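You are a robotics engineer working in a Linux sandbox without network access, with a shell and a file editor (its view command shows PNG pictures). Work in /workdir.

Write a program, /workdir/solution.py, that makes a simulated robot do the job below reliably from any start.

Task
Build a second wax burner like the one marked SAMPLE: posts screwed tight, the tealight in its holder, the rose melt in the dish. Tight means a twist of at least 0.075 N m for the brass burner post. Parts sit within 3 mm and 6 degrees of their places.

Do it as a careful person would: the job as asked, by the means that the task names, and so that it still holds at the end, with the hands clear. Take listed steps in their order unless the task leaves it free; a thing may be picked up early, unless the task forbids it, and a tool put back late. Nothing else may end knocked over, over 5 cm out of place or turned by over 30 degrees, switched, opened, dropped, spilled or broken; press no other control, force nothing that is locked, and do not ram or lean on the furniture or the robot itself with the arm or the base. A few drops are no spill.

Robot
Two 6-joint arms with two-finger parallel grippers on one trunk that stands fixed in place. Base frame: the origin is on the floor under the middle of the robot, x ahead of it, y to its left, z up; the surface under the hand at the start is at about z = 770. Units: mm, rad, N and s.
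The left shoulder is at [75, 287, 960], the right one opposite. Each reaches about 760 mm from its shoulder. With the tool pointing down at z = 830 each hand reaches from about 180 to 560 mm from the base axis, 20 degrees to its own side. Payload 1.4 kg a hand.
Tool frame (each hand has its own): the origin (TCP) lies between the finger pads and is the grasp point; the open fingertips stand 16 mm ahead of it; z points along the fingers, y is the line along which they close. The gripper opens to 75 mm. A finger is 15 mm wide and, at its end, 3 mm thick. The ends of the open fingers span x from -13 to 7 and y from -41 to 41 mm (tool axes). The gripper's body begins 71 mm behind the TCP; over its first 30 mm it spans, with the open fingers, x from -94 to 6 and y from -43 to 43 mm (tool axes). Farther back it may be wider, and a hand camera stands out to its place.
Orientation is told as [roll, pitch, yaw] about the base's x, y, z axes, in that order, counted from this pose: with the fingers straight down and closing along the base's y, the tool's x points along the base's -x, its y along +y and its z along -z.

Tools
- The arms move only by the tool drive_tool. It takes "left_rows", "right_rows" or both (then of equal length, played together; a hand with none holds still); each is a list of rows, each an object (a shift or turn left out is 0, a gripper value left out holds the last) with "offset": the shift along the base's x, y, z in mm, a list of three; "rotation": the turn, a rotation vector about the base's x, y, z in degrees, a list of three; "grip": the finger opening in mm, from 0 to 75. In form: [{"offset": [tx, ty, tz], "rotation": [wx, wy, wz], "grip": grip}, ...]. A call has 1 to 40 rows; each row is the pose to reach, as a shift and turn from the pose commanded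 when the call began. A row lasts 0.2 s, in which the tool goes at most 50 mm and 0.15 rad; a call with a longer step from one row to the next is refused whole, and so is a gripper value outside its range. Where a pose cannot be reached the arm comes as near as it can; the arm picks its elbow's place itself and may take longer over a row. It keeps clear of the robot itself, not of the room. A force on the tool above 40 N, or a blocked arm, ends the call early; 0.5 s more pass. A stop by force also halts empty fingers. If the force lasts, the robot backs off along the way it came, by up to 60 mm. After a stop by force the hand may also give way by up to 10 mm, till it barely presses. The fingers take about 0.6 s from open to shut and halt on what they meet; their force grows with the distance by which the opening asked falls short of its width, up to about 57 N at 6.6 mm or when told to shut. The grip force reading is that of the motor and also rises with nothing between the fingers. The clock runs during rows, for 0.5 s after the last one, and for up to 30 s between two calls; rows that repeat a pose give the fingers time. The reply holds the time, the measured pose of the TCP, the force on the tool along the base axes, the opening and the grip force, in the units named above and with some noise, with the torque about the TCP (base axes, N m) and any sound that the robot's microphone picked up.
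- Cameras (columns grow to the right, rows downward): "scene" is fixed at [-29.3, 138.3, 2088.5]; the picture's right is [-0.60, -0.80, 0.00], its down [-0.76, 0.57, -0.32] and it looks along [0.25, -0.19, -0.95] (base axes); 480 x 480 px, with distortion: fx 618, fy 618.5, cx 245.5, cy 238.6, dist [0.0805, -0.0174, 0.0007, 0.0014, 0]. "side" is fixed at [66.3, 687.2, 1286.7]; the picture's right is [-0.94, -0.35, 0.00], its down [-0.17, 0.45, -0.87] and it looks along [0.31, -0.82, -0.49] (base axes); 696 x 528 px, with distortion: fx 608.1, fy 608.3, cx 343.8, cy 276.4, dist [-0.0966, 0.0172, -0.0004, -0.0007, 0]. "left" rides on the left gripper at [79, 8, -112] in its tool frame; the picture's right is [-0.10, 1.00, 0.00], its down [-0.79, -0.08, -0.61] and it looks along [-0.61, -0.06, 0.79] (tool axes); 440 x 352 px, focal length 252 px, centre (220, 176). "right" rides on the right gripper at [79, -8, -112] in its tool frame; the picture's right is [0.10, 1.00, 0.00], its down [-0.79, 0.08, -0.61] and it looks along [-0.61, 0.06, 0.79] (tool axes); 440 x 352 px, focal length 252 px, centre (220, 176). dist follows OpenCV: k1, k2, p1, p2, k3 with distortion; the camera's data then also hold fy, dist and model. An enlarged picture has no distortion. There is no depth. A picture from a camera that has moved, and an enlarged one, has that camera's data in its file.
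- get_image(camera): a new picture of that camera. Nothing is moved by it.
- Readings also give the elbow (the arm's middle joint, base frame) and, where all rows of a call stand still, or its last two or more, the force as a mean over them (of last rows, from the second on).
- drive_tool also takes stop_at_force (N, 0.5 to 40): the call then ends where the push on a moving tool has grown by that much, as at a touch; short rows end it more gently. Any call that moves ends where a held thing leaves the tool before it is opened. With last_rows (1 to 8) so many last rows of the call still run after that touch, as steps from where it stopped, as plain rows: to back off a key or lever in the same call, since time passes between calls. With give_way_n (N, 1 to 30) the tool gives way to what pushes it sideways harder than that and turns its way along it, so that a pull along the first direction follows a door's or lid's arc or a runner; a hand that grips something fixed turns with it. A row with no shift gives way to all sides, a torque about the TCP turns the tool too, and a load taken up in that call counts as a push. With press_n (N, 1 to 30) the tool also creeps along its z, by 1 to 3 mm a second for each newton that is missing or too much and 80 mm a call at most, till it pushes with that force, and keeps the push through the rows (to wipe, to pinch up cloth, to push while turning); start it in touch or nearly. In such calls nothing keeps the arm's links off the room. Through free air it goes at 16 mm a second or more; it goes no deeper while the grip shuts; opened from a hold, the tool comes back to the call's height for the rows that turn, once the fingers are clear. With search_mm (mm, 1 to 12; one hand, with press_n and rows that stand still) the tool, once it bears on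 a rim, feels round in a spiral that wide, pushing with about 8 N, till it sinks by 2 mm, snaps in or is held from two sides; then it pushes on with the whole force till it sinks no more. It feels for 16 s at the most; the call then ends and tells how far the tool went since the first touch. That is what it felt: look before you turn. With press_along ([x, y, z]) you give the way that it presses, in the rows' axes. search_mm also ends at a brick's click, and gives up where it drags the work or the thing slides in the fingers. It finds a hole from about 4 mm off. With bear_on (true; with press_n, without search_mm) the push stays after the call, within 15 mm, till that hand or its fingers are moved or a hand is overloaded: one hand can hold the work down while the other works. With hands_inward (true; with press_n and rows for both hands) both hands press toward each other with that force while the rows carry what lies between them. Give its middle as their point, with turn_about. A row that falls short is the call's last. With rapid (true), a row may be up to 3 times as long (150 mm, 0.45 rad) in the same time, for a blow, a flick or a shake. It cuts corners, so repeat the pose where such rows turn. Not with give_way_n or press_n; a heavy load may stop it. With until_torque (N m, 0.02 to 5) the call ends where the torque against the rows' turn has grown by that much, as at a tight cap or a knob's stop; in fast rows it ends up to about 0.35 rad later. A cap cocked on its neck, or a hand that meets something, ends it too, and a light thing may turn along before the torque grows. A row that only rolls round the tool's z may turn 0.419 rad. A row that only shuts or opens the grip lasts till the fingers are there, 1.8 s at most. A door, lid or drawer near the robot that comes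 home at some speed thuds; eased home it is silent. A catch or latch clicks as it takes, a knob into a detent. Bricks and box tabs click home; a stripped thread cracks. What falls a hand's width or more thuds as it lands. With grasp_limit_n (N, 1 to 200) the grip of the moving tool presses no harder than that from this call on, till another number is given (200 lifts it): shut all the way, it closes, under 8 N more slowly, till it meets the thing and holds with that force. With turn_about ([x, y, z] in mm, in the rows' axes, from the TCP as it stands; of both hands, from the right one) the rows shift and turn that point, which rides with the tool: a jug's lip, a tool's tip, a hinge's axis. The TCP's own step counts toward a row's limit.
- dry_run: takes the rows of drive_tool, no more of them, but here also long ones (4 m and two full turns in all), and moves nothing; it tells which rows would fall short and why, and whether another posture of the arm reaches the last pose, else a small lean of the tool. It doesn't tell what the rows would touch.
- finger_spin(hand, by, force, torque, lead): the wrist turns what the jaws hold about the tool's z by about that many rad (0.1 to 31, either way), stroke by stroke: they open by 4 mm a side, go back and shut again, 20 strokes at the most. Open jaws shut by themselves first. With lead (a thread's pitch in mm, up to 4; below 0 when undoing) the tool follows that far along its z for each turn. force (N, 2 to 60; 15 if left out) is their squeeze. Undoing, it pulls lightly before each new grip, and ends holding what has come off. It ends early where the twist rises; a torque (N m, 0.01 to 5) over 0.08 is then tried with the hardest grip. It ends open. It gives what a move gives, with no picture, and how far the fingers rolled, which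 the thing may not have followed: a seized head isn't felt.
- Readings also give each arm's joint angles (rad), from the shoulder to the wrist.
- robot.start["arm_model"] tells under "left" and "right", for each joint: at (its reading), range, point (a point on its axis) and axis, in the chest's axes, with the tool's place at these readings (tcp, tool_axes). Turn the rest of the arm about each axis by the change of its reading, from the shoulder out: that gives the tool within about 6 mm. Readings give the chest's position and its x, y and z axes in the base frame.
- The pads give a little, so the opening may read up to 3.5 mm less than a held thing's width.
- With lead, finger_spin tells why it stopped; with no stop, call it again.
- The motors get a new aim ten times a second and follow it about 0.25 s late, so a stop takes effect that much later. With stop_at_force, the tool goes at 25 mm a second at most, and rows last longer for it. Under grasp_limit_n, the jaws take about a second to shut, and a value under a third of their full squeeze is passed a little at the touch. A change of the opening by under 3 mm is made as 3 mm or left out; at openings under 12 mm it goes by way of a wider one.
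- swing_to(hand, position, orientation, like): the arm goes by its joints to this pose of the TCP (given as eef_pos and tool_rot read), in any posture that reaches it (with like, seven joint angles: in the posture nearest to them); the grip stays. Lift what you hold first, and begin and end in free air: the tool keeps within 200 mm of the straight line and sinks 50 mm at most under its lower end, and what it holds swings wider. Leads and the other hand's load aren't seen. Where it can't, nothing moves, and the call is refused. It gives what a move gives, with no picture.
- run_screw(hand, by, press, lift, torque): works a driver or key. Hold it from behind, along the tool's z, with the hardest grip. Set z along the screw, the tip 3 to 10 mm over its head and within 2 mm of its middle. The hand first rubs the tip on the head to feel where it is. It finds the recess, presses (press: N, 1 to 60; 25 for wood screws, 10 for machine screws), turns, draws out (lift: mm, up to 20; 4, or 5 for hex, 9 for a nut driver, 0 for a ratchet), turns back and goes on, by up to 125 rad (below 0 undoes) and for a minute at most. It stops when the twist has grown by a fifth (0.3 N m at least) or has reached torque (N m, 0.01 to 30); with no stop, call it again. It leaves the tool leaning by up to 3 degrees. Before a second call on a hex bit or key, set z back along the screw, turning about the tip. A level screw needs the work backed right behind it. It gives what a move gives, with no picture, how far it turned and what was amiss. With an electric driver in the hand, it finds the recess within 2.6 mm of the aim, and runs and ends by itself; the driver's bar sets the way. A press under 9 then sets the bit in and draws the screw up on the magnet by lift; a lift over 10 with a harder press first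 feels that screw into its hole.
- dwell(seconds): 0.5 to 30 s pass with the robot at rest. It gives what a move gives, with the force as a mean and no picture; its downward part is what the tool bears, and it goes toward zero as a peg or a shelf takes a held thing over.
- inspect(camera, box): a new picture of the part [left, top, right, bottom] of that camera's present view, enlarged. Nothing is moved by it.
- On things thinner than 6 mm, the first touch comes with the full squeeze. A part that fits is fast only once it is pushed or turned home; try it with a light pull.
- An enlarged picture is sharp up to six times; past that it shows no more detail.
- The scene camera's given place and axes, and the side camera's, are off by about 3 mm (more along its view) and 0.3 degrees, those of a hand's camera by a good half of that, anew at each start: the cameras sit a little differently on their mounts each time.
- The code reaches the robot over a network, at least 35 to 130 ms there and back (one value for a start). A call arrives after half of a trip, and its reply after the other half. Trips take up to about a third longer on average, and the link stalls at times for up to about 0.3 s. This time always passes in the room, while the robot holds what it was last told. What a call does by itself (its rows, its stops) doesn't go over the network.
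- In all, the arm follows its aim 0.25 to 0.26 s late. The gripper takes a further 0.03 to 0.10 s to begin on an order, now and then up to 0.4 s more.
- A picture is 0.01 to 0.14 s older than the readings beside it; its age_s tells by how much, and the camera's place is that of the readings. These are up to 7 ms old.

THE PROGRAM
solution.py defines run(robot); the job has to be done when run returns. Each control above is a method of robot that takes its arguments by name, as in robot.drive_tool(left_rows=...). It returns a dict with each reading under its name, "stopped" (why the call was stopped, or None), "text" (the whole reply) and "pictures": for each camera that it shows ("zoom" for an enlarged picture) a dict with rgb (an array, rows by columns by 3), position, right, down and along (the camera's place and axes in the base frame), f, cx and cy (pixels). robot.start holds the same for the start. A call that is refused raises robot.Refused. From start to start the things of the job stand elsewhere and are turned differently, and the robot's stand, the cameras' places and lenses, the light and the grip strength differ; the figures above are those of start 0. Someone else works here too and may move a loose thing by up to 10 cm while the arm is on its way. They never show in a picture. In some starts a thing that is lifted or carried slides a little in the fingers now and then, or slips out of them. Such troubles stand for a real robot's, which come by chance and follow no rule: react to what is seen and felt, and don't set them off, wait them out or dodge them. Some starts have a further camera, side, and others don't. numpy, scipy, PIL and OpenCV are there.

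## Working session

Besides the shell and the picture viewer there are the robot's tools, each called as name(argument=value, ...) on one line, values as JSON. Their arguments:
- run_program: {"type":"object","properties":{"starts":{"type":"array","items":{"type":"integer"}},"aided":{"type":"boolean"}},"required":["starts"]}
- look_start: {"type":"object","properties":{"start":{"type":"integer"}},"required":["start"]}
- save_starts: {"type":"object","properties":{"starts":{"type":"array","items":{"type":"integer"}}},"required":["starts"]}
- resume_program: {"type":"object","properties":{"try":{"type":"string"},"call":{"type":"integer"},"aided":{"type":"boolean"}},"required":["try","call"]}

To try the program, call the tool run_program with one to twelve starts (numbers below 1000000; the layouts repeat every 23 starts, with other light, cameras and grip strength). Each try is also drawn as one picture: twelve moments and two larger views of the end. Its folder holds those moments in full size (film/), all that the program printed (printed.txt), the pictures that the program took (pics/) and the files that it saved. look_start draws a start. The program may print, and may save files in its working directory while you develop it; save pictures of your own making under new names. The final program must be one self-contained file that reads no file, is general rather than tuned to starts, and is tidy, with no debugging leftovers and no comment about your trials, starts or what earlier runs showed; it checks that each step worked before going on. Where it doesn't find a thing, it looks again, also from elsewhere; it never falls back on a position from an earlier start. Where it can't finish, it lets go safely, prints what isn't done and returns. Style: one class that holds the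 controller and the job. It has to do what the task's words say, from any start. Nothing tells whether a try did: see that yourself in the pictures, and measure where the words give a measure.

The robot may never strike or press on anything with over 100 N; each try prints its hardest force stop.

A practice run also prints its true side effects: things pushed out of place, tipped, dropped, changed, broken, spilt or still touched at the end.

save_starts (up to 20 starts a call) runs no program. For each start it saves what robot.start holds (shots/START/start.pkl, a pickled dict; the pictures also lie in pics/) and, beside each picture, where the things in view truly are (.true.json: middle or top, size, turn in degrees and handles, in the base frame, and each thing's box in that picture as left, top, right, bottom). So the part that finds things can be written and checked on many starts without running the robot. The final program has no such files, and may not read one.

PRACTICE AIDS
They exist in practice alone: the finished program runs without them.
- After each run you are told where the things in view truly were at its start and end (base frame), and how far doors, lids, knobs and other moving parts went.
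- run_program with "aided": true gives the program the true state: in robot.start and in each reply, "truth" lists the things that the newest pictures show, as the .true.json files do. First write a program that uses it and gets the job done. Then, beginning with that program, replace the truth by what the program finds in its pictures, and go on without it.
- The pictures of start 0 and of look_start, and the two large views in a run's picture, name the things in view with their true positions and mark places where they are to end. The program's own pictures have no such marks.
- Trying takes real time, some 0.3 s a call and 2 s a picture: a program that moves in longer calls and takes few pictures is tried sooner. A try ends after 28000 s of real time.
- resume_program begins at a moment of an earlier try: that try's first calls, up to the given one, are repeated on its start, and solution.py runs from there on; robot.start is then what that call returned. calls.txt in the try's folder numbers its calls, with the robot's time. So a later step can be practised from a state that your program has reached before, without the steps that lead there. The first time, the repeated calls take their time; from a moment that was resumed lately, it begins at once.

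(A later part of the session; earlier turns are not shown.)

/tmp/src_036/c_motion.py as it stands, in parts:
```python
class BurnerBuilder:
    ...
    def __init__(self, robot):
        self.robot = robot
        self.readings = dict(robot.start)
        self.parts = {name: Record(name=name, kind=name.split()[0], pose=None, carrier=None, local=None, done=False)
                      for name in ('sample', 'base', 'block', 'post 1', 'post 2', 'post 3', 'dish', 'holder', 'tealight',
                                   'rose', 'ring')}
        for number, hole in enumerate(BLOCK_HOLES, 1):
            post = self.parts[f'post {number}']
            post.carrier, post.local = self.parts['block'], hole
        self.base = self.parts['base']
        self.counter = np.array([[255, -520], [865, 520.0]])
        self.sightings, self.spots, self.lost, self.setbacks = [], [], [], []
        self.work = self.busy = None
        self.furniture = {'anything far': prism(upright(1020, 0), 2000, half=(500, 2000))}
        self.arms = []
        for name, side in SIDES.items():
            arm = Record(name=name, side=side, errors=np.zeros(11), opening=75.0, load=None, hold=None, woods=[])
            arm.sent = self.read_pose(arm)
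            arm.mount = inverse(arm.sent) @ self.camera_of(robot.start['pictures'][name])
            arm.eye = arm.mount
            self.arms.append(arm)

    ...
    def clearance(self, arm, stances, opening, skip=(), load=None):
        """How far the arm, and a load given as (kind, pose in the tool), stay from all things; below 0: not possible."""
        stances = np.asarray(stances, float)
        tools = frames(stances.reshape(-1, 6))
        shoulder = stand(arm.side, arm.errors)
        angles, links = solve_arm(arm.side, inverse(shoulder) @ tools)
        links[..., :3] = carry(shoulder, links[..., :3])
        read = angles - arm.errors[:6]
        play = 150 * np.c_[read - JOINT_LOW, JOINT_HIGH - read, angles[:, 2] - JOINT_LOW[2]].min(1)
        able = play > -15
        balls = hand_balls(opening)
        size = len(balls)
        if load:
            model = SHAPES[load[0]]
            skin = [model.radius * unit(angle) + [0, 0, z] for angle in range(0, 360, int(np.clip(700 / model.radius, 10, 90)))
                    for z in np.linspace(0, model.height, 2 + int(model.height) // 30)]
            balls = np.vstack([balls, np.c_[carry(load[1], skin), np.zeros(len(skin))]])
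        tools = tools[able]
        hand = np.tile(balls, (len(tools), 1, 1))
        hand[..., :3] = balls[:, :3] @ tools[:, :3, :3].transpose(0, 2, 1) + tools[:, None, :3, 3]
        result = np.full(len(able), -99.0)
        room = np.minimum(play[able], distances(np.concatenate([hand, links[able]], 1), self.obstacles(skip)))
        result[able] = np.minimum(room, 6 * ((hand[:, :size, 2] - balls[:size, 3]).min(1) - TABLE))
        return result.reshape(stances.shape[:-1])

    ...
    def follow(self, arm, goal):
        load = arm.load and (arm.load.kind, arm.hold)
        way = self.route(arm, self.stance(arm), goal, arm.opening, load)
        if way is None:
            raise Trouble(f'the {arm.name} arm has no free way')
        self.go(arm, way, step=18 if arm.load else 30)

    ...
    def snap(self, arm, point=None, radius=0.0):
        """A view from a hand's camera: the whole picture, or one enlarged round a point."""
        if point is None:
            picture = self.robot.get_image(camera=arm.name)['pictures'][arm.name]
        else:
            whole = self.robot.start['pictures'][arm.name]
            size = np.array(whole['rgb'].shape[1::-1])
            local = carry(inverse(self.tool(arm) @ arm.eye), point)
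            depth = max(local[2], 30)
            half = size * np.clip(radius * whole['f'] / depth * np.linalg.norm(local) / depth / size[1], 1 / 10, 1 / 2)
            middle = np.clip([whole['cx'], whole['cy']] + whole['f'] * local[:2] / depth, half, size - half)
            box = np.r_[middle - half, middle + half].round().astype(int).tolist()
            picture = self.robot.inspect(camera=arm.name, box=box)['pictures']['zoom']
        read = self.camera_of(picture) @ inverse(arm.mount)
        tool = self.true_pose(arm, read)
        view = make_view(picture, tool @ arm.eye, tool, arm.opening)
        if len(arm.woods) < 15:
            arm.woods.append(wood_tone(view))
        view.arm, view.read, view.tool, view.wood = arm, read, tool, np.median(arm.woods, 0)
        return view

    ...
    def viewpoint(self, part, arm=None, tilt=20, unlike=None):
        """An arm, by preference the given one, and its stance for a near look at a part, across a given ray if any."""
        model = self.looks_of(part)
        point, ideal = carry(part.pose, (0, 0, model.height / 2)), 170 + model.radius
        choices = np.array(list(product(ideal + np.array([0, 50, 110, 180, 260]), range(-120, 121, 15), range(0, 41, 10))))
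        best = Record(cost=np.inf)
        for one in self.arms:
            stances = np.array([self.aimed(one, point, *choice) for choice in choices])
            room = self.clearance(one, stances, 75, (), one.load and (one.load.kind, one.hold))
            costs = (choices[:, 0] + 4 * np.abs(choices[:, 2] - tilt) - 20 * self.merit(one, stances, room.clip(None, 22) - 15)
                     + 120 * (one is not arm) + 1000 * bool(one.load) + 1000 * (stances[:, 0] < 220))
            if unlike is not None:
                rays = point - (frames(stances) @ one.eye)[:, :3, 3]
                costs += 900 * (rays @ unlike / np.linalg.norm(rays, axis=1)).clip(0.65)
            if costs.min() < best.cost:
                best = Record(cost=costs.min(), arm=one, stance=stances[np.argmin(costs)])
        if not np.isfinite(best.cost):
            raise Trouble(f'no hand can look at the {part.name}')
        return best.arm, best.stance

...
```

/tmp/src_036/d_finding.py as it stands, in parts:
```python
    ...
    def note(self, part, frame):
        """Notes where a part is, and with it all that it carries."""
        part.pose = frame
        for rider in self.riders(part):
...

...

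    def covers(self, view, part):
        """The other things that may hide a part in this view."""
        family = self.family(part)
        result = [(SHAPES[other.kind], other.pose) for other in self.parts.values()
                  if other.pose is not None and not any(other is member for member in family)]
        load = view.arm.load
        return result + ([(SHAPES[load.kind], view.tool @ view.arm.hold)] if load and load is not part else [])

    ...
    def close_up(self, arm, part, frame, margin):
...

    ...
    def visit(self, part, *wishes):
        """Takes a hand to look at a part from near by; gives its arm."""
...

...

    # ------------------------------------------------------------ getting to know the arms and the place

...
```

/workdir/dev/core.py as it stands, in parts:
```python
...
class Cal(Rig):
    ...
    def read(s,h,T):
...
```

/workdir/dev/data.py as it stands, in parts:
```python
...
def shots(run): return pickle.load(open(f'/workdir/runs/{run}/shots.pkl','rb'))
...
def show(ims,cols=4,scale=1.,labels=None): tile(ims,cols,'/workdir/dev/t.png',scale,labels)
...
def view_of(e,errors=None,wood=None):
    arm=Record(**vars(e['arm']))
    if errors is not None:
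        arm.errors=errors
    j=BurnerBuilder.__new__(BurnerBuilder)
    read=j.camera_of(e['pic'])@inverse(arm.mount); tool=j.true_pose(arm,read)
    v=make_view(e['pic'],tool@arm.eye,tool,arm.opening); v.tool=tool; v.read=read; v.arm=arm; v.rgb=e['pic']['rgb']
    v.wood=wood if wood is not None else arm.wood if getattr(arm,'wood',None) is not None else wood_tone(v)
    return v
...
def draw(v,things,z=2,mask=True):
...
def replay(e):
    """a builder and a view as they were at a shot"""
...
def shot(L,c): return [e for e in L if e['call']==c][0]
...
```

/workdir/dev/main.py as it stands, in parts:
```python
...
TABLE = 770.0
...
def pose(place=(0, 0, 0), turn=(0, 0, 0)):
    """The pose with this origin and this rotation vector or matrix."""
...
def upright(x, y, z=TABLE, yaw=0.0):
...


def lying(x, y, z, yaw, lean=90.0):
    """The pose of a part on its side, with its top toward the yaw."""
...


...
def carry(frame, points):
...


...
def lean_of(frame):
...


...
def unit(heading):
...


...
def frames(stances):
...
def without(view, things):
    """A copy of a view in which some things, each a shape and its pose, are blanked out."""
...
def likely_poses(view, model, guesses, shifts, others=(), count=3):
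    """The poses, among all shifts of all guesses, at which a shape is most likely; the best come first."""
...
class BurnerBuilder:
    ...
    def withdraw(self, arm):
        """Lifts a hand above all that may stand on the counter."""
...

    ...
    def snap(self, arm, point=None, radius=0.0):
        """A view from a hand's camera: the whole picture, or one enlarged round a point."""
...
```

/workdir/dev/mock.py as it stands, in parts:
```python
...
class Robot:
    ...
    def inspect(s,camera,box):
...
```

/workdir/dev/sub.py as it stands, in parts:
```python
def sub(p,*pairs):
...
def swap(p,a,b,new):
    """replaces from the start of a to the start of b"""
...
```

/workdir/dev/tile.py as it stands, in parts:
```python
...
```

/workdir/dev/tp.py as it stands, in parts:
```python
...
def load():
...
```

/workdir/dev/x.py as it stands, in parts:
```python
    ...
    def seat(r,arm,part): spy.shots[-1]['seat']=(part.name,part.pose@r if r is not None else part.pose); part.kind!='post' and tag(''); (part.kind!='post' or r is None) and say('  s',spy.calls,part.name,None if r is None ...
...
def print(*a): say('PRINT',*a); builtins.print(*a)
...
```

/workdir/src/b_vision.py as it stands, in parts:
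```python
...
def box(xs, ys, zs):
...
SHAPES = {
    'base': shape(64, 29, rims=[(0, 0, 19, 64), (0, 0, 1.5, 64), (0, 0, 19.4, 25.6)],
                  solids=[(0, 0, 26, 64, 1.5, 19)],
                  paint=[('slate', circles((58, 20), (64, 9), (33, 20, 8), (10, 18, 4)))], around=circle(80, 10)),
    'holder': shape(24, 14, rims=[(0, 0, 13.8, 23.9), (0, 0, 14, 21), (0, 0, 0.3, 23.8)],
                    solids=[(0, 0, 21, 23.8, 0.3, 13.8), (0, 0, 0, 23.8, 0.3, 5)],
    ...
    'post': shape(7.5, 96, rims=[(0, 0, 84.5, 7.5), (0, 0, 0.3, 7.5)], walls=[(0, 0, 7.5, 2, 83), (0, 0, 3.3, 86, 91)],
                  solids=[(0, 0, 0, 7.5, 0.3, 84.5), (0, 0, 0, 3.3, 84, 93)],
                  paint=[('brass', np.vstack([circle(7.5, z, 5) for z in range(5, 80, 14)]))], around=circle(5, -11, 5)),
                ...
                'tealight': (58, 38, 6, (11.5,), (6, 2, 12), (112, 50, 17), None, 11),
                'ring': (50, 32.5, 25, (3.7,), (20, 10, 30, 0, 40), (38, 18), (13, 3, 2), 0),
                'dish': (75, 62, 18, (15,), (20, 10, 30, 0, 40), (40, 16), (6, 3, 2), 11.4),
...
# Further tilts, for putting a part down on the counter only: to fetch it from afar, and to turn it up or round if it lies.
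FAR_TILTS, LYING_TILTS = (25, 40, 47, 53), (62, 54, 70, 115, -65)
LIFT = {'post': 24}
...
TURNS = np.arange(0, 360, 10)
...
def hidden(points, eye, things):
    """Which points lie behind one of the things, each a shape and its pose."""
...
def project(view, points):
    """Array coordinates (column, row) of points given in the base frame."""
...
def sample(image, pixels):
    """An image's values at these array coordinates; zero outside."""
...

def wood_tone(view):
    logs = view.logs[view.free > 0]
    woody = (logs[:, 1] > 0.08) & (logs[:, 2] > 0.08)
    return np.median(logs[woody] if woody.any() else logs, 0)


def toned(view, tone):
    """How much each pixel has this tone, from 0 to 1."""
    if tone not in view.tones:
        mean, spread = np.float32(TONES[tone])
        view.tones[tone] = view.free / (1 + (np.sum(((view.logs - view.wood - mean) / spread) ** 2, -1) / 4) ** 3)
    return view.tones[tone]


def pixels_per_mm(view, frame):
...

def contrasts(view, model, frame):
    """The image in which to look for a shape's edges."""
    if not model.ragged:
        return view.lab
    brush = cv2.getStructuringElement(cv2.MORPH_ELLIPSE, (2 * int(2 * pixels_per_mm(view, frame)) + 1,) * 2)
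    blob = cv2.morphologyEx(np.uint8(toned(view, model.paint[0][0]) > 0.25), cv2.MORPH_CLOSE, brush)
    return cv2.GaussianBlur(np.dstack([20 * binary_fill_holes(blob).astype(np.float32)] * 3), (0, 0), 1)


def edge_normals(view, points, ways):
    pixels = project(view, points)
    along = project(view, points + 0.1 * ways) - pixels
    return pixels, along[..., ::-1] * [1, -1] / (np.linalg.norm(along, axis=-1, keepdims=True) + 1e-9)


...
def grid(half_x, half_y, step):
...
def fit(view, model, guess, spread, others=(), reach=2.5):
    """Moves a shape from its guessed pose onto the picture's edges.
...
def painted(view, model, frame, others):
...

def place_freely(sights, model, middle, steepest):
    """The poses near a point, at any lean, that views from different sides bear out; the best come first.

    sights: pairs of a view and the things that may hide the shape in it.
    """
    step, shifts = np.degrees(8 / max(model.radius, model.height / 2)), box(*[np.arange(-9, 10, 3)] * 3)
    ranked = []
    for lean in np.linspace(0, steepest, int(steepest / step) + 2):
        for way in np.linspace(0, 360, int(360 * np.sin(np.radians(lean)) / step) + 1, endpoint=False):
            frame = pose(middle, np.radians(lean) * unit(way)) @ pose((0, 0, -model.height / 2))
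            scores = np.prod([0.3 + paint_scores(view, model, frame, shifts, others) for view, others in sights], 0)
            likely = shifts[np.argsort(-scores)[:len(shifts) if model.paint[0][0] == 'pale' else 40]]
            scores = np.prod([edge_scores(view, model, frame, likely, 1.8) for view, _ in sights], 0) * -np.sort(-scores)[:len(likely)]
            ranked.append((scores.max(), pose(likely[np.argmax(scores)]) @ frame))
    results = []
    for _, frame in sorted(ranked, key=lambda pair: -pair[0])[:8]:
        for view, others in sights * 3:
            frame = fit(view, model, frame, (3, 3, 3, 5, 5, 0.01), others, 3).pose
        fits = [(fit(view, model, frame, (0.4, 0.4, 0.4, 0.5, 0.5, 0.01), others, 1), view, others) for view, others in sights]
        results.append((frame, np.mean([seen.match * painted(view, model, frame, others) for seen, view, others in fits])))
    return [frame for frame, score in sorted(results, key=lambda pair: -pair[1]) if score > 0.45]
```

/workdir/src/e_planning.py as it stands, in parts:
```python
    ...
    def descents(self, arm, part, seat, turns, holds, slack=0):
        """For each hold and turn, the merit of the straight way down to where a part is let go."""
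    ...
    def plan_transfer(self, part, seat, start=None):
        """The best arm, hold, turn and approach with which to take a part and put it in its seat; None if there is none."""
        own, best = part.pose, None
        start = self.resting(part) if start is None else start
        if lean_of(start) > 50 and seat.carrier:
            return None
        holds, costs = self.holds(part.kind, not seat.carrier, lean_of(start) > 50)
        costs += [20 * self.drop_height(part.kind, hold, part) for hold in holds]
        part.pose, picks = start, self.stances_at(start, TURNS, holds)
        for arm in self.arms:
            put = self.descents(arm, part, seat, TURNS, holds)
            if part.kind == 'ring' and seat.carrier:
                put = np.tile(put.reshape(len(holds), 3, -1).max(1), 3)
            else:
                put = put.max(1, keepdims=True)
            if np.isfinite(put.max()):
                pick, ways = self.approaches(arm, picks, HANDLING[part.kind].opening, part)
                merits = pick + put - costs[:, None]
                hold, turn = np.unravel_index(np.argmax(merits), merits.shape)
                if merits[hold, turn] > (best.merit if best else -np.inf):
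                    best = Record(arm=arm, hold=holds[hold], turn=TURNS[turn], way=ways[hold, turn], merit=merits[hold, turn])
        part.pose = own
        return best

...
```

View /workdir/dev/t.png

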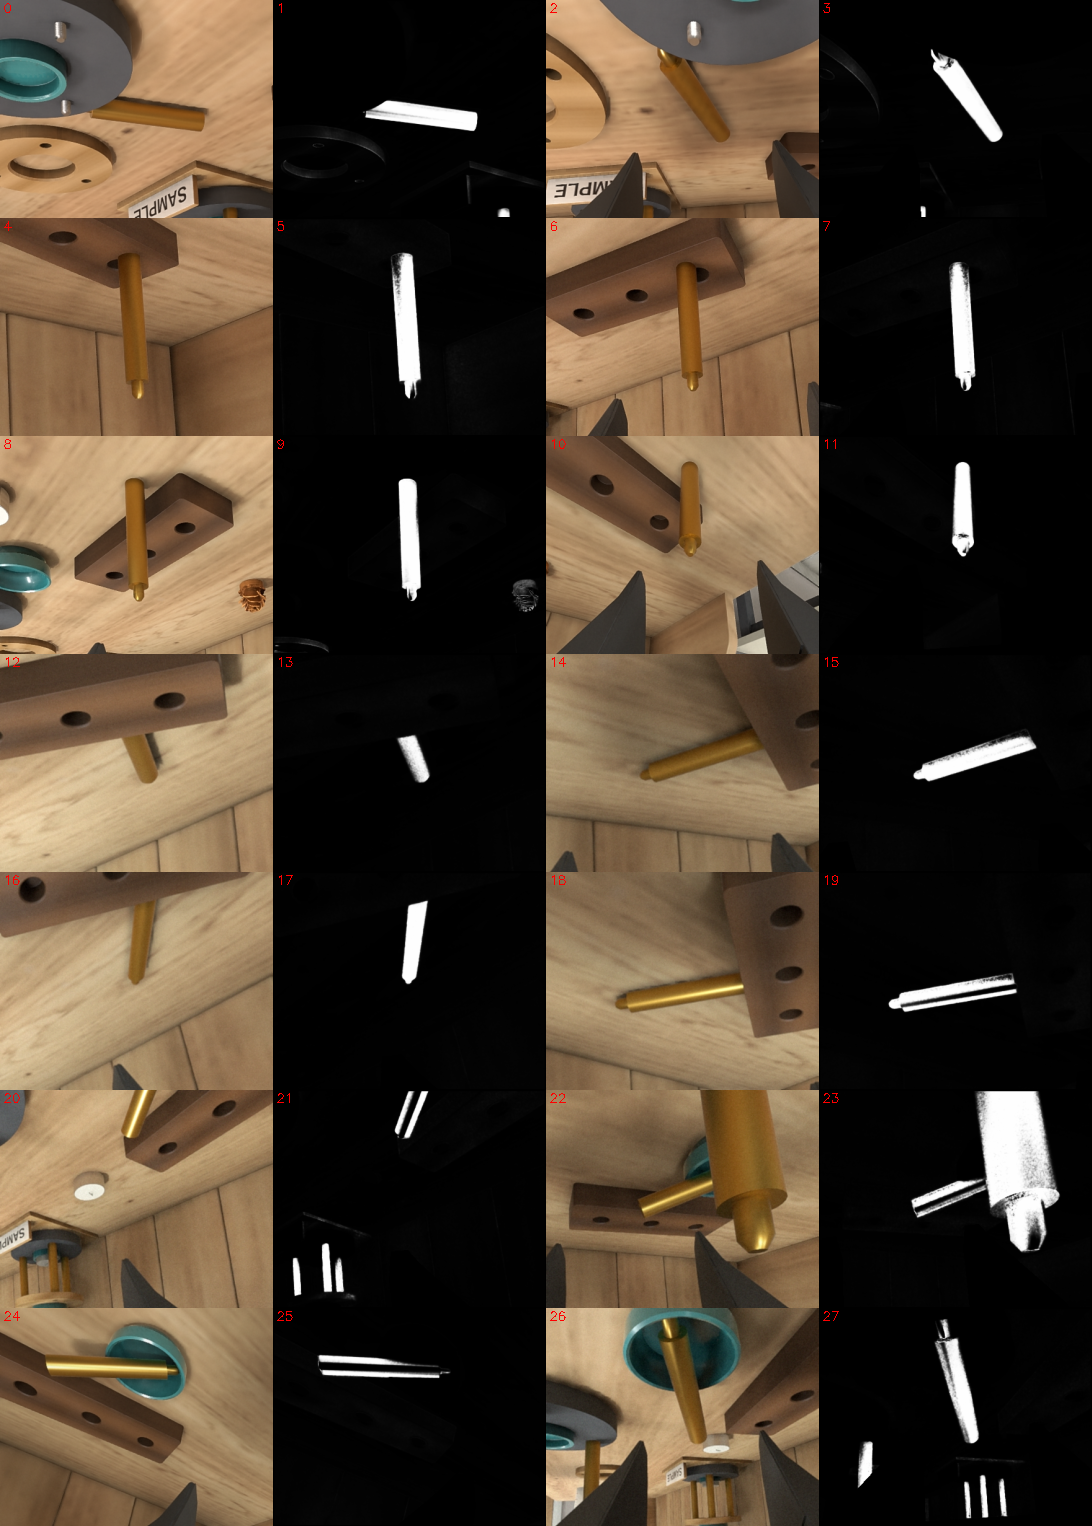

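```bash
cd /workdir/dev; sed -n 82,88p ../src/b_vision.py; cat > /tmp/l.py <<'E'
from data import *
L=shots('038_start285')
j,v=replay(shot(L,543)); 
for y in range(76,114,3): print(y,v.rgb[y,140],(v.logs[y,140]-v.wood).round(2),toned(v,'brass')[y,140].round(2))
ims=[]
for c in (495,496,498,508,509,511,516,517,519,522,523,525,530,531,533):
    j,v=replay(shot(L,c)); post=j.parts['post 2']; im=v.rgb[:,:,::-1].copy()
    if post.pose is not None: im=draw(v,[(SHAPES['post'],post.pose)],1,False)
    ims.append(im)
show(ims,6,.5)
E
PYTHONPATH=.:$PYTHONPATH python3 /tmp/l.py
```

```text
                  paint=[('wax', circles((14.3, 5, 8), (14.3, 18, 8), (8, 28, 6)))], around=circle(27, 18)),
    'rose foot': shape(14.5, 6, rims=[(0, 0, 1, 14.5)], walls=[(0, 0, 14.5, 1.5, 4)], fuzz=0.3,
                       solids=[(0, 0, 0, 14.4, 1, 5), (0, 0, 0, 15.8, 9, 26)]),
    'block': shape(90, 22, lines=loop((-85, -30, 22), (85, -30, 22), (85, 30, 22), (-85, 30, 22)),
                   solids=[(x, 0, 9.4, 30, 0, 22) for x in (-55, 0, 55)],
                   paint=[('walnut', box((-76, -40, -20, 20, 40, 76), (-22, 0, 22), [22]))]),
    'stud': shape(3, 29, rims=[(0, 0, 20, 3.05), (0, 0, 28.6, 2)], walls=[(0, 0, 3, 21, 27.5)], solids=[(0, 0, 0, 3, 20, 27.6)]),
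76 [116  90  61] [-0.36  0.04  0.06] 0.01
79 [126  85  37] [-0.45  0.16  0.41] 0.64
82 [122  83  29] [-0.55  0.17  0.61] 1.0
85 [111  76  27] [-0.61  0.16  0.6 ] 1.0
88 [124  89  33] [-0.45  0.11  0.56] 0.91
91 [208 178  93] [ 0.18 -0.05  0.29] 0.01
94 [243 237 156] [ 0.46 -0.17  0.11] 0.0
97 [247 239 157] [ 0.46 -0.16  0.12] 0.0
100 [197 158  75] [0.08 0.01 0.38] 0.03
103 [137  98  37] [-0.38  0.12  0.57] 0.93
106 [114  76  26] [-0.6   0.18  0.61] 1.0
109 [99 67 27] [-0.7   0.17  0.46] 0.84
112 [68 46 26] [-0.9   0.14  0.15] 0.03
```

View /workdir/dev/t.png

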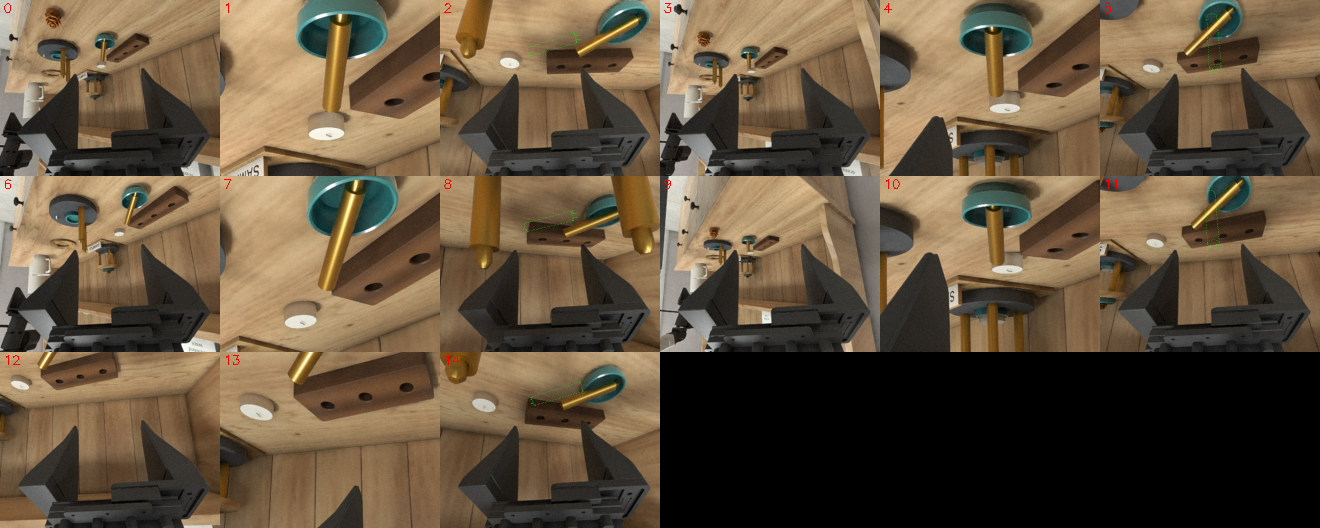

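```bash
cd /workdir/dev; cp -r ../src /tmp/src_038; cat > /tmp/e.py <<'E'
from sub import *
swap('b_vision.py','def wood_tone(view):','def toned(view, tone):','''def wood_tone(view, known):
    """The tone of the counter's wood: at first what most of the counter shows, later what is like the known tones."""
    if not known:
        pixels = project(view, grid(130, 350, 10) + [555, -50, TABLE])
        return np.median(sample(view.logs, pixels)[sample(view.free, pixels) > 0.99], 0)
    logs, tone = view.logs[view.free > 0], np.median(known, 0)
    woody = (np.abs(logs - tone) < [1, 0.1, 0.15]).all(1)
    return np.median(logs[woody], 0) if woody.any() else tone


''')
swap('b_vision.py','def contrasts(view, model, frame):','def edge_normals','''def silhouette(view, model, frame, crack):
    """The pixels that have a shape's tone, with glints and creases up to so many mm wide filled in."""
    brush = cv2.getStructuringElement(cv2.MORPH_ELLIPSE, (2 * int(crack / 2 * pixels_per_mm(view, frame)) + 1,) * 2)
    blob = cv2.morphologyEx(np.uint8(toned(view, model.paint[0][0]) > 0.25), cv2.MORPH_CLOSE, brush)
    return binary_fill_holes(blob).astype(np.float32)


def contrasts(view, model, frame):
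    """The image in which to look for a shape's edges."""
    if not model.ragged:
        return view.lab
    return cv2.GaussianBlur(np.dstack([20 * silhouette(view, model, frame, 4)] * 3), (0, 0), 1)


''')
sub('b_vision.py',
('''    for _, frame in sorted(ranked, key=lambda pair: -pair[0])[:8]:
        for view, others in sights * 3:
            frame = fit(view, model, frame, (3, 3, 3, 5, 5, 0.01), others, 3).pose
''','''    for _, frame in sorted(ranked, key=lambda pair: -pair[0])[:8]:
        for number, (view, others) in enumerate(sights * 3):
            if number == 2 * len(sights) and model is SHAPES['post']:
                frame = right_way_round(sights, frame)
            frame = fit(view, model, frame, (3, 3, 3, 5, 5, 0.01), others, 3).pose
'''),
('''def place_freely(''','''def right_way_round(sights, frame):
    """A post's pose, slid along its axis and turned end for end so as to match its silhouettes; it cannot stand on its tip."""
    model = SHAPES['post']
    ends = [end for end in (frame, frame @ pose((0, 0, model.height), (np.pi, 0, 0))) if lean_of(end) < 150]
    choices = [end @ pose((0, 0, shift)) for end in ends for shift in range(-24, 25)]
    scores = np.zeros(len(choices))
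    for view, others in sights:
        eye = view.camera[:3, 3]
        across = np.cross(frame[:3, 2], frame[:3, 3] - eye)
        points = frame[:3, 3] + box(np.arange(-40, 136), np.arange(-7, 7.1), [0])[:, :2] @ [frame[:3, 2], across / np.linalg.norm(across)]
        pixels = project(view, points)
        brass = sample(silhouette(view, model, frame, 6), pixels)
        votes = np.where((sample(view.free, pixels) > 0.99) & ~hidden(points, eye, others), brass - 0.5, 0)
        scores += [votes[hidden(2 * points - eye, eye, [(model, choice)])].sum() for choice in choices]
    return choices[np.argmax(scores)]


def place_freely('''),
("solids=[(0, 0, 0, 7.5, 0.3, 84.5), (0, 0, 0, 3.3, 84, 93)]","solids=[(0, 0, 0, 7.5, 0.3, 84.5), (0, 0, 0, 3.3, 84, 94)]"),
("'ring': (50, 32.5, 25, (3.7,), (20, 10, 30, 0, 40)","'ring': (50, 32.5, 25, (3.7,), (0, 10, 20, 30, 40)"),
("(62, 54, 70, 115, -65)","(62, 54, 70, 115, -65, 135, -45)"),
)
sub('c_motion.py',
("arm.woods.append(wood_tone(view))","arm.woods.append(wood_tone(view, arm.woods))"),
("np.minimum(room, 6 * (","np.minimum(room, 10 * ("),
("step=18 if arm.load else 30)","step=30 if not arm.load else 12 if arm.load.kind == 'post' else 18)"),
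("load=None, hold=None, woods=[])","load=None, hold=None, origin=None, woods=[])"),
('''                rays = point - (frames(stances) @ one.eye)[:, :3, 3]
                costs += 900 * (rays @ unlike / np.linalg.norm(rays, axis=1)).clip(0.65)
''','''                eyes = (frames(stances) @ one.eye)[:, :3, 3]
                costs += 900 * ((point - eyes) @ unlike / np.linalg.norm(point - eyes, axis=1)).clip(0.65)
                for spot in carry(part.pose, np.linspace((0, 0, 0), (0, 0, model.height), 7)[1:-1]):
                    costs += 50 * hidden(eyes, spot, self.covers(one, part))
'''))
sub('e_planning.py',
("put = self.descents(arm, part, seat, TURNS, holds)","put = self.descents(arm, part, seat, TURNS, holds, 0 if seat.carrier else -5)"))
sub('d_finding.py',
('''    def covers(self, view, part):
        """The other things that may hide a part in this view."""''','''    def covers(self, arm, part):
        """The other things that may hide a part from a hand's camera."""'''),
('''        load = view.arm.load
        return result + ([(SHAPES[load.kind], view.tool @ view.arm.hold)] if load and load is not part else [])''',
'''        load = view.arm.load
        return result + ([(SHAPES[load.kind], view.tool @ view.arm.hold)] if load and load is not part else [])'''))
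E
echo; grep -n "covers(" ../src/*.py | cut -c1-150
```

```text
../src/d_finding.py:18:    def covers(self, view, part):
../src/d_finding.py:71:                       spread or self.spread_of(part), self.covers(view, part), self.marks_of(part))
../src/d_finding.py:84:            fits = [fit(view, self.looks_of(part), one, spread or self.spread_of(part), self.covers(view, part), 4)
../src/d_finding.py:200:                sights = [(one, self.covers(one, part)) for one in (first, self.close_up(arm, part, found[0], 25))]
../src/d_finding.py:240:            seen = fit(view, self.looks_of(self.base), self.spots[-1], (3, 3, 3, 1, 1, 2), self.covers(view, self.base), 2)
../src/f_job.py:12:            seen = fit(view, SHAPES[part.kind], part.pose, (1.5, 1.5, 0.5, 0.5, 0.5, 0.01), self.covers(view, part), 3)
../src/f_job.py:62:        covers, doubt = self.covers(view, part), 1.3 if fresh else 0.3
../src/f_job.py:136:            foot = fit(view, SHAPES[part.kind], view.tool @ arm.hold, spread, self.covers(view, part), 3).pose[:3, 3]
../src/f_job.py:148:        model, covers = SHAPES['stud'], self.covers(view, self.base)
../src/f_job.py:243:        seen = max((fit(view, model, start, spread, self.covers(view, part), 3) for start in starts),
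```

```bash
cd /workdir/dev; python3 - <<'E'
s=open('/tmp/e.py').read()
s=s.replace('''("solids=[(0, 0, 0, 7.5, 0.3, 84.5), (0, 0, 0, 3.3, 84, 93)]","solids=[(0, 0, 0, 7.5, 0.3, 84.5), (0, 0, 0, 3.3, 84, 94)]"),\n''','')
s=s[:s.index("sub('d_finding.py',")].replace("self.covers(one, part))","self.things_besides(part))")
s+='''
swap('d_finding.py','    def covers(self, view, part):','    def marks_of',"""    def things_besides(self, part):
        family = self.family(part)
        return [(SHAPES[other.kind], other.pose) for other in self.parts.values()
                if other.pose is not None and not any(other is member for member in family)]

    def covers(self, view, part):
        \\"\\"\\"The other things that may hide a part in this view.\\"\\"\\"
        load = view.arm.load
        held = [(SHAPES[load.kind], view.tool @ view.arm.hold)] if load and load is not part else []
        return self.things_besides(part) + held

""")
swap('d_finding.py',"        if part.kind == 'post':\\n            guesses = [lying(0, 0, TABLE + 12","        finally:\\n            part.pose = None","""        middle = np.array([0, 0, model.height / 2])
        if part.kind == 'post':
            guesses = [lying(0, 0, TABLE + height, yaw, lean) @ pose(-middle)
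                       for height, lean, step in ((10, 90, 15), (30, 68, 20)) for yaw in range(0, 360, step)]
            guesses.append(upright(0, 0, TABLE + 12))
        else:
            guesses = [upright(0, 0, TABLE + height) for height in (0, 20, 60, 115)]
            guesses += [pose((0, 0, TABLE + model.radius / 4), 0.25 * unit(way)) for way in range(0, 360, 45)]
        found = likely_poses(without(view, alikes), model, guesses, shifts, count=1) if len(shifts) else []
        if not found:
            return
        first, part.pose, point = self.close_up(view.arm, part, found[0], 35), found[0], carry(found[0], middle)
        ray = point - view.camera[:3, 3]
        try:
            arm = self.visit(part, view.arm, 20, ray / np.linalg.norm(ray))
            guesses = [pose(point - carry(guess, middle)) @ guess for guess in guesses]
            depths = np.outer(np.arange(TABLE + 4, TABLE + 150, 2) - point[2], ray / ray[2])
            found = likely_poses(without(self.snap(arm), alikes), model, guesses, depths, count=1)
            if found:
                sights = [(one, self.covers(one, part)) for one in (first, self.close_up(arm, part, found[0], 35))]
                found = place_freely(sights, model, carry(found[0], middle), 50 if part.kind == 'ring' else 180)
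            if not found:
                self.withdraw(arm)
""")
'''
open('/tmp/e.py','w').write(s)
E
PYTHONPATH=. python3 /tmp/e.py; ./mk job; sed -i 's/else wood_tone(v)/else wood_tone(v,[])/' data.py
cat > /tmp/l.py <<'E'
from tp import *
import time
ims=[]
for r,s,t,j,post in load():
    rng=np.random.default_rng(0)
    for k in range(3):
        t0=time.time(); F=place_freely(s,SHAPES['post'],np.array(t['centre'])+rng.normal(0,5,3)*(k>0),180)
        print(r,len(F),F and (F[0][:3,2].round(2),(carry(F[0],(0,0,48))-t['centre']).round(1),[int(f[:3,2]@F[0][:3,2]>0) for f in F]),'%.0fs'%(time.time()-t0))
    ims+=[draw(v,[(SHAPES['post'],f) for f in F[:1]],1,False) for v,_ in s]
show(ims,6,.55)
E
PYTHONPATH=.:$PYTHONPATH python3 /tmp/l.py
```

```text
2069 solution.py
276 4 (array([-0.94, -0.34, -0.04]), array([ 0.5, -0.4, -1.2]), [1, 1, 1, 1]) 8s
276 6 (array([-0.94, -0.34, -0.04]), array([ 0.5, -0.5, -1.3]), [1, 1, 1, 1, 1, 1]) 9s
276 6 (array([-0.94, -0.34, -0.04]), array([ 0.6, -0.5, -1.3]), [1, 1, 1, 1, 1, 1]) 9s
277 7 (array([ 0., -0.,  1.]), array([ 1.3, -1.3, -2. ]), [1, 1, 1, 1, 1, 1, 1]) 8s
277 6 (array([ 0., -0.,  1.]), array([ 1.3, -1.2, -2. ]), [1, 1, 1, 1, 1, 1]) 8s
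277 5 (array([ 0., -0.,  1.]), array([ 1.3, -1.2, -2. ]), [1, 1, 1, 1, 1]) 8s
278 8 (array([0.01, 0.01, 1.  ]), array([ 0.4, -1.7, -0.1]), [1, 1, 1, 1, 1, 1, 1, 1]) 8s
278 8 (array([0.01, 0.01, 1.  ]), array([ 0.4, -1.7, -0.1]), [1, 1, 1, 1, 1, 1, 1, 1]) 7s
278 8 (array([0.01, 0.01, 1.  ]), array([ 0.5, -1.6, -0.2]), [1, 1, 1, 1, 1, 1, 1, 1]) 7s
280 5 (array([ 0.79, -0.61,  0.01]), array([ 3.6,  1.8, -3.2]), [1, 1, 1, 1, 1]) 8s
280 3 (array([ 0.79, -0.61,  0.01]), array([ 3.6,  1.8, -3.2]), [1, 1, 1]) 8s
280 4 (array([ 0.79, -0.62,  0.01]), array([ 4. ,  2.1, -3.5]), [1, 1, 1, 1]) 8s
280 5 (array([ 0.79, -0.61,  0.  ]), array([ 2.7,  0.3, -2.9]), [1, 1, 1, 1, 1]) 8s
280 4 (array([ 0.8 , -0.59, -0.01]), array([ 2.3, -0.1, -2.6]), [1, 1, 1, 1]) 8s
280 4 (array([ 0.8 , -0.61,  0.  ]), array([ 2.5,  0.1, -2.7]), [1, 1, 1, 1]) 8s
285 3 (array([-0.59,  0.77, -0.26]), array([-0.6, -0.5,  0.7]), [1, 1, 1]) 8s
285 3 (array([-0.58,  0.77, -0.26]), array([-0.5, -0.4,  0.6]), [1, 1, 1]) 8s
285 3 (array([-0.58,  0.77, -0.26]), array([-0.5, -0.4,  0.7]), [1, 1, 1]) 7s
285 6 (array([-0.51,  0.8 , -0.31]), array([-2. ,  0.3,  0.3]), [1, 1, 0, 1, 1, 0]) 8s
285 5 (array([-0.51,  0.8 , -0.31]), array([-2. ,  0.2,  0.2]), [1, 1, 0, 1, 0]) 7s
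285 5 (array([-0.51,  0.8 , -0.31]), array([-2. ,  0.2,  0.1]), [1, 0, 1, 0, 1]) 7s
```

View /workdir/dev/t.png

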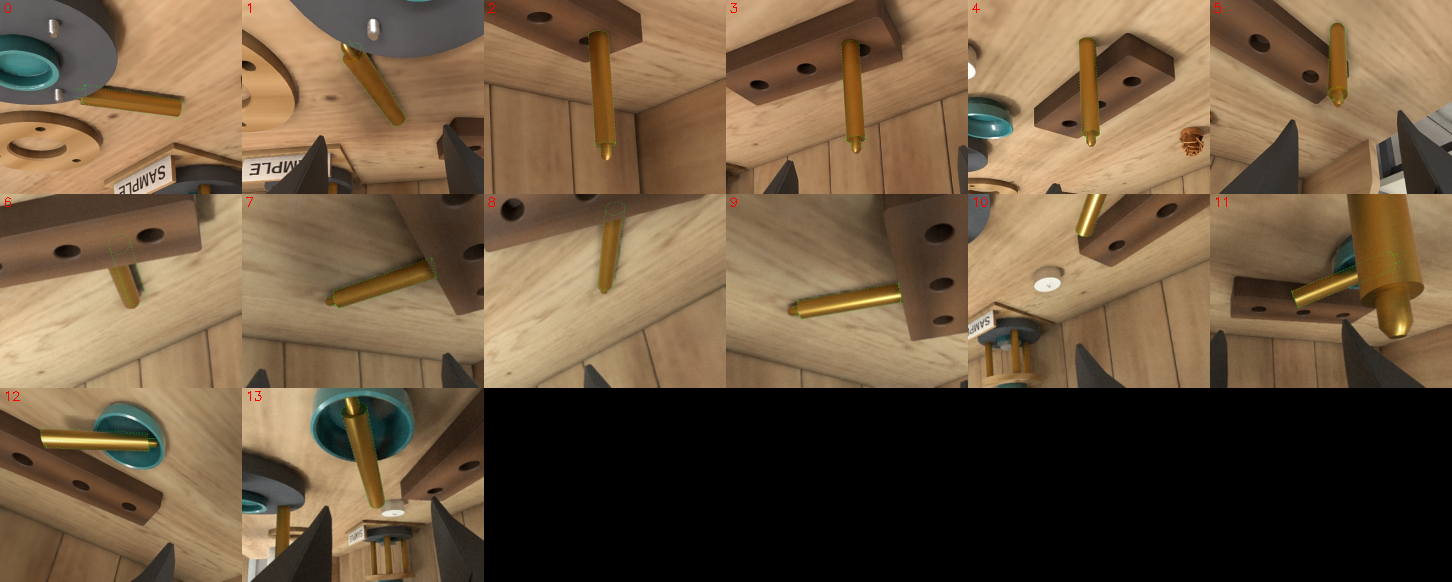

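```bash
cd /workdir/dev; cat > /tmp/l.py <<'E'
from tp import *
import inspect
src=inspect.getsource(right_way_round)
for r,s,t,j,post in load():
    F=place_freely(s,SHAPES['post'],np.array(t['centre']),180)
    out=[]
    for crack in (6,8,10):
        g=dict(vars(M)); exec(src.replace('frame, 6)',f'frame, {crack})').replace('< 150','< 190').replace('return choices[np.argmax(scores)]','return scores.reshape(2,-1)'),g)
        sc=g['right_way_round'](s,F[0]); out.append((sc.max(1).round(),sc.argmax(1)-24))
    print(r,*out)
E
PYTHONPATH=.:$PYTHONPATH python3 /tmp/l.py | sed 's/array//g'
```

```text
276 (([1061., 1046.]), ([1, 9])) (([1062., 1047.]), ([1, 9])) (([1062., 1048.]), ([1, 9]))
277 (([1223., 1177.]), ([ 1, 11])) (([1225., 1181.]), ([1, 9])) (([1227., 1184.]), ([1, 9]))
278 (([1221., 1176.]), ([ 0, 10])) (([1222., 1180.]), ([ 0, 10])) (([1222., 1180.]), ([ 0, 10]))
280 (([437., 414.]), ([ 0, 11])) (([438., 415.]), ([ 0, 11])) (([439., 417.]), ([ 0, 11]))
280 (([966., 935.]), ([0, 9])) (([968., 938.]), ([0, 9])) (([969., 940.]), ([0, 9]))
285 (([503., 469.]), ([-1,  7])) (([522., 488.]), ([-1,  7])) (([524., 489.]), ([-1,  7]))
285 (([808., 798.]), ([-2, 11])) (([812., 803.]), ([-2, 11])) (([815., 806.]), ([-2, 11]))
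```

```bash
cd /workdir/dev; cat > /tmp/e.py <<'E'
from sub import *
sub('b_vision.py',("frame, 6), pixels)","frame, 8), pixels)"),
('''    """The poses near a point, at any lean, that views from different sides bear out; the best come first.

    sights: pairs of a view and the things that may hide the shape in it.
    """
''','''    """The pose near a point, at any lean, that views from different sides bear out; None if there is none.

    sights: pairs of a view and the things that may hide the shape in it.
    """
    def refined(frame):
        for view, others in sights * 3:
            frame = fit(view, model, frame, (3, 3, 3, 5, 5, 0.01), others, 3).pose
        return frame

    def score(frame):
        return np.mean([fit(view, model, frame, (0.4, 0.4, 0.4, 0.5, 0.5, 0.01), others, 1).match
                        * painted(view, model, frame, others) for view, others in sights])

'''))
swap('b_vision.py',"    results = []\n    for _, frame in sorted(ranked",None,'''    best = max((refined(frame) for _, frame in sorted(ranked, key=lambda pair: -pair[0])[:8]), key=score)
    if model is SHAPES['post']:
        best = refined(right_way_round(sights, best))
    return best if score(best) > 0.45 else None

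''')
swap('d_finding.py',"        try:\n            arm = self.visit(part, view.arm, 20, ray","    # ------------------------------------------------------------ getting to know",'''        try:
            arm = self.visit(part, view.arm, 20, ray / np.linalg.norm(ray))
        finally:
            part.pose = None
        guesses = [pose(point - carry(guess, middle)) @ guess for guess in guesses]
        depths = np.outer(np.arange(TABLE + 4, TABLE + 150, 2) - point[2], ray / ray[2])
        for guess in likely_poses(without(self.snap(arm), alikes), model, guesses, depths, count=1):
            sights = [(one, self.covers(one, part)) for one in (first, self.close_up(arm, part, guess, 35))]
            self.note(part, place_freely(sights, model, carry(guess, middle), 50 if part.kind == 'ring' else 180))
        if part.pose is None:
            self.withdraw(arm)

''')
E
PYTHONPATH=. python3 /tmp/e.py; grep -n -A32 "def spot_fallen" ../src/d_finding.py
```

```text
185:    def spot_fallen(self, view, part):
186-        """Looks in a survey picture for a part that may lie anyhow, and measures it with a second view from another side."""
187-        model, alikes, shifts = SHAPES[part.kind], self.look_alikes(part), self.counter_shifts(view, 5)
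188-        middle = np.array([0, 0, model.height / 2])
189-        if part.kind == 'post':
190-            guesses = [lying(0, 0, TABLE + height, yaw, lean) @ pose(-middle)
191-                       for height, lean, step in ((10, 90, 15), (30, 68, 20)) for yaw in range(0, 360, step)]
192-            guesses.append(upright(0, 0, TABLE + 12))
193-        else:
194-            guesses = [upright(0, 0, TABLE + height) for height in (0, 20, 60, 115)]
195-            guesses += [pose((0, 0, TABLE + model.radius / 4), 0.25 * unit(way)) for way in range(0, 360, 45)]
196-        found = likely_poses(without(view, alikes), model, guesses, shifts, count=1) if len(shifts) else []
197-        if not found:
198-            return
199-        first, part.pose, point = self.close_up(view.arm, part, found[0], 35), found[0], carry(found[0], middle)
200-        ray = point - view.camera[:3, 3]
201-        try:
202-            arm = self.visit(part, view.arm, 20, ray / np.linalg.norm(ray))
203-        finally:
204-            part.pose = None
205-        guesses = [pose(point - carry(guess, middle)) @ guess for guess in guesses]
206-        depths = np.outer(np.arange(TABLE + 4, TABLE + 150, 2) - point[2], ray / ray[2])
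207-        for guess in likely_poses(without(self.snap(arm), alikes), model, guesses, depths, count=1):
208-            sights = [(one, self.covers(one, part)) for one in (first, self.close_up(arm, part, guess, 35))]
209-            self.note(part, place_freely(sights, model, carry(guess, middle), 50 if part.kind == 'ring' else 180))
210-        if part.pose is None:
211-            self.withdraw(arm)
212-
213-    # ------------------------------------------------------------ getting to know the arms and the place
214-
215-    def find_camera_mount(self, arm):
216-        """Corrects a hand camera's place by where it sees its own fingers."""
217-        for tilt in (None, 25, 10):
```

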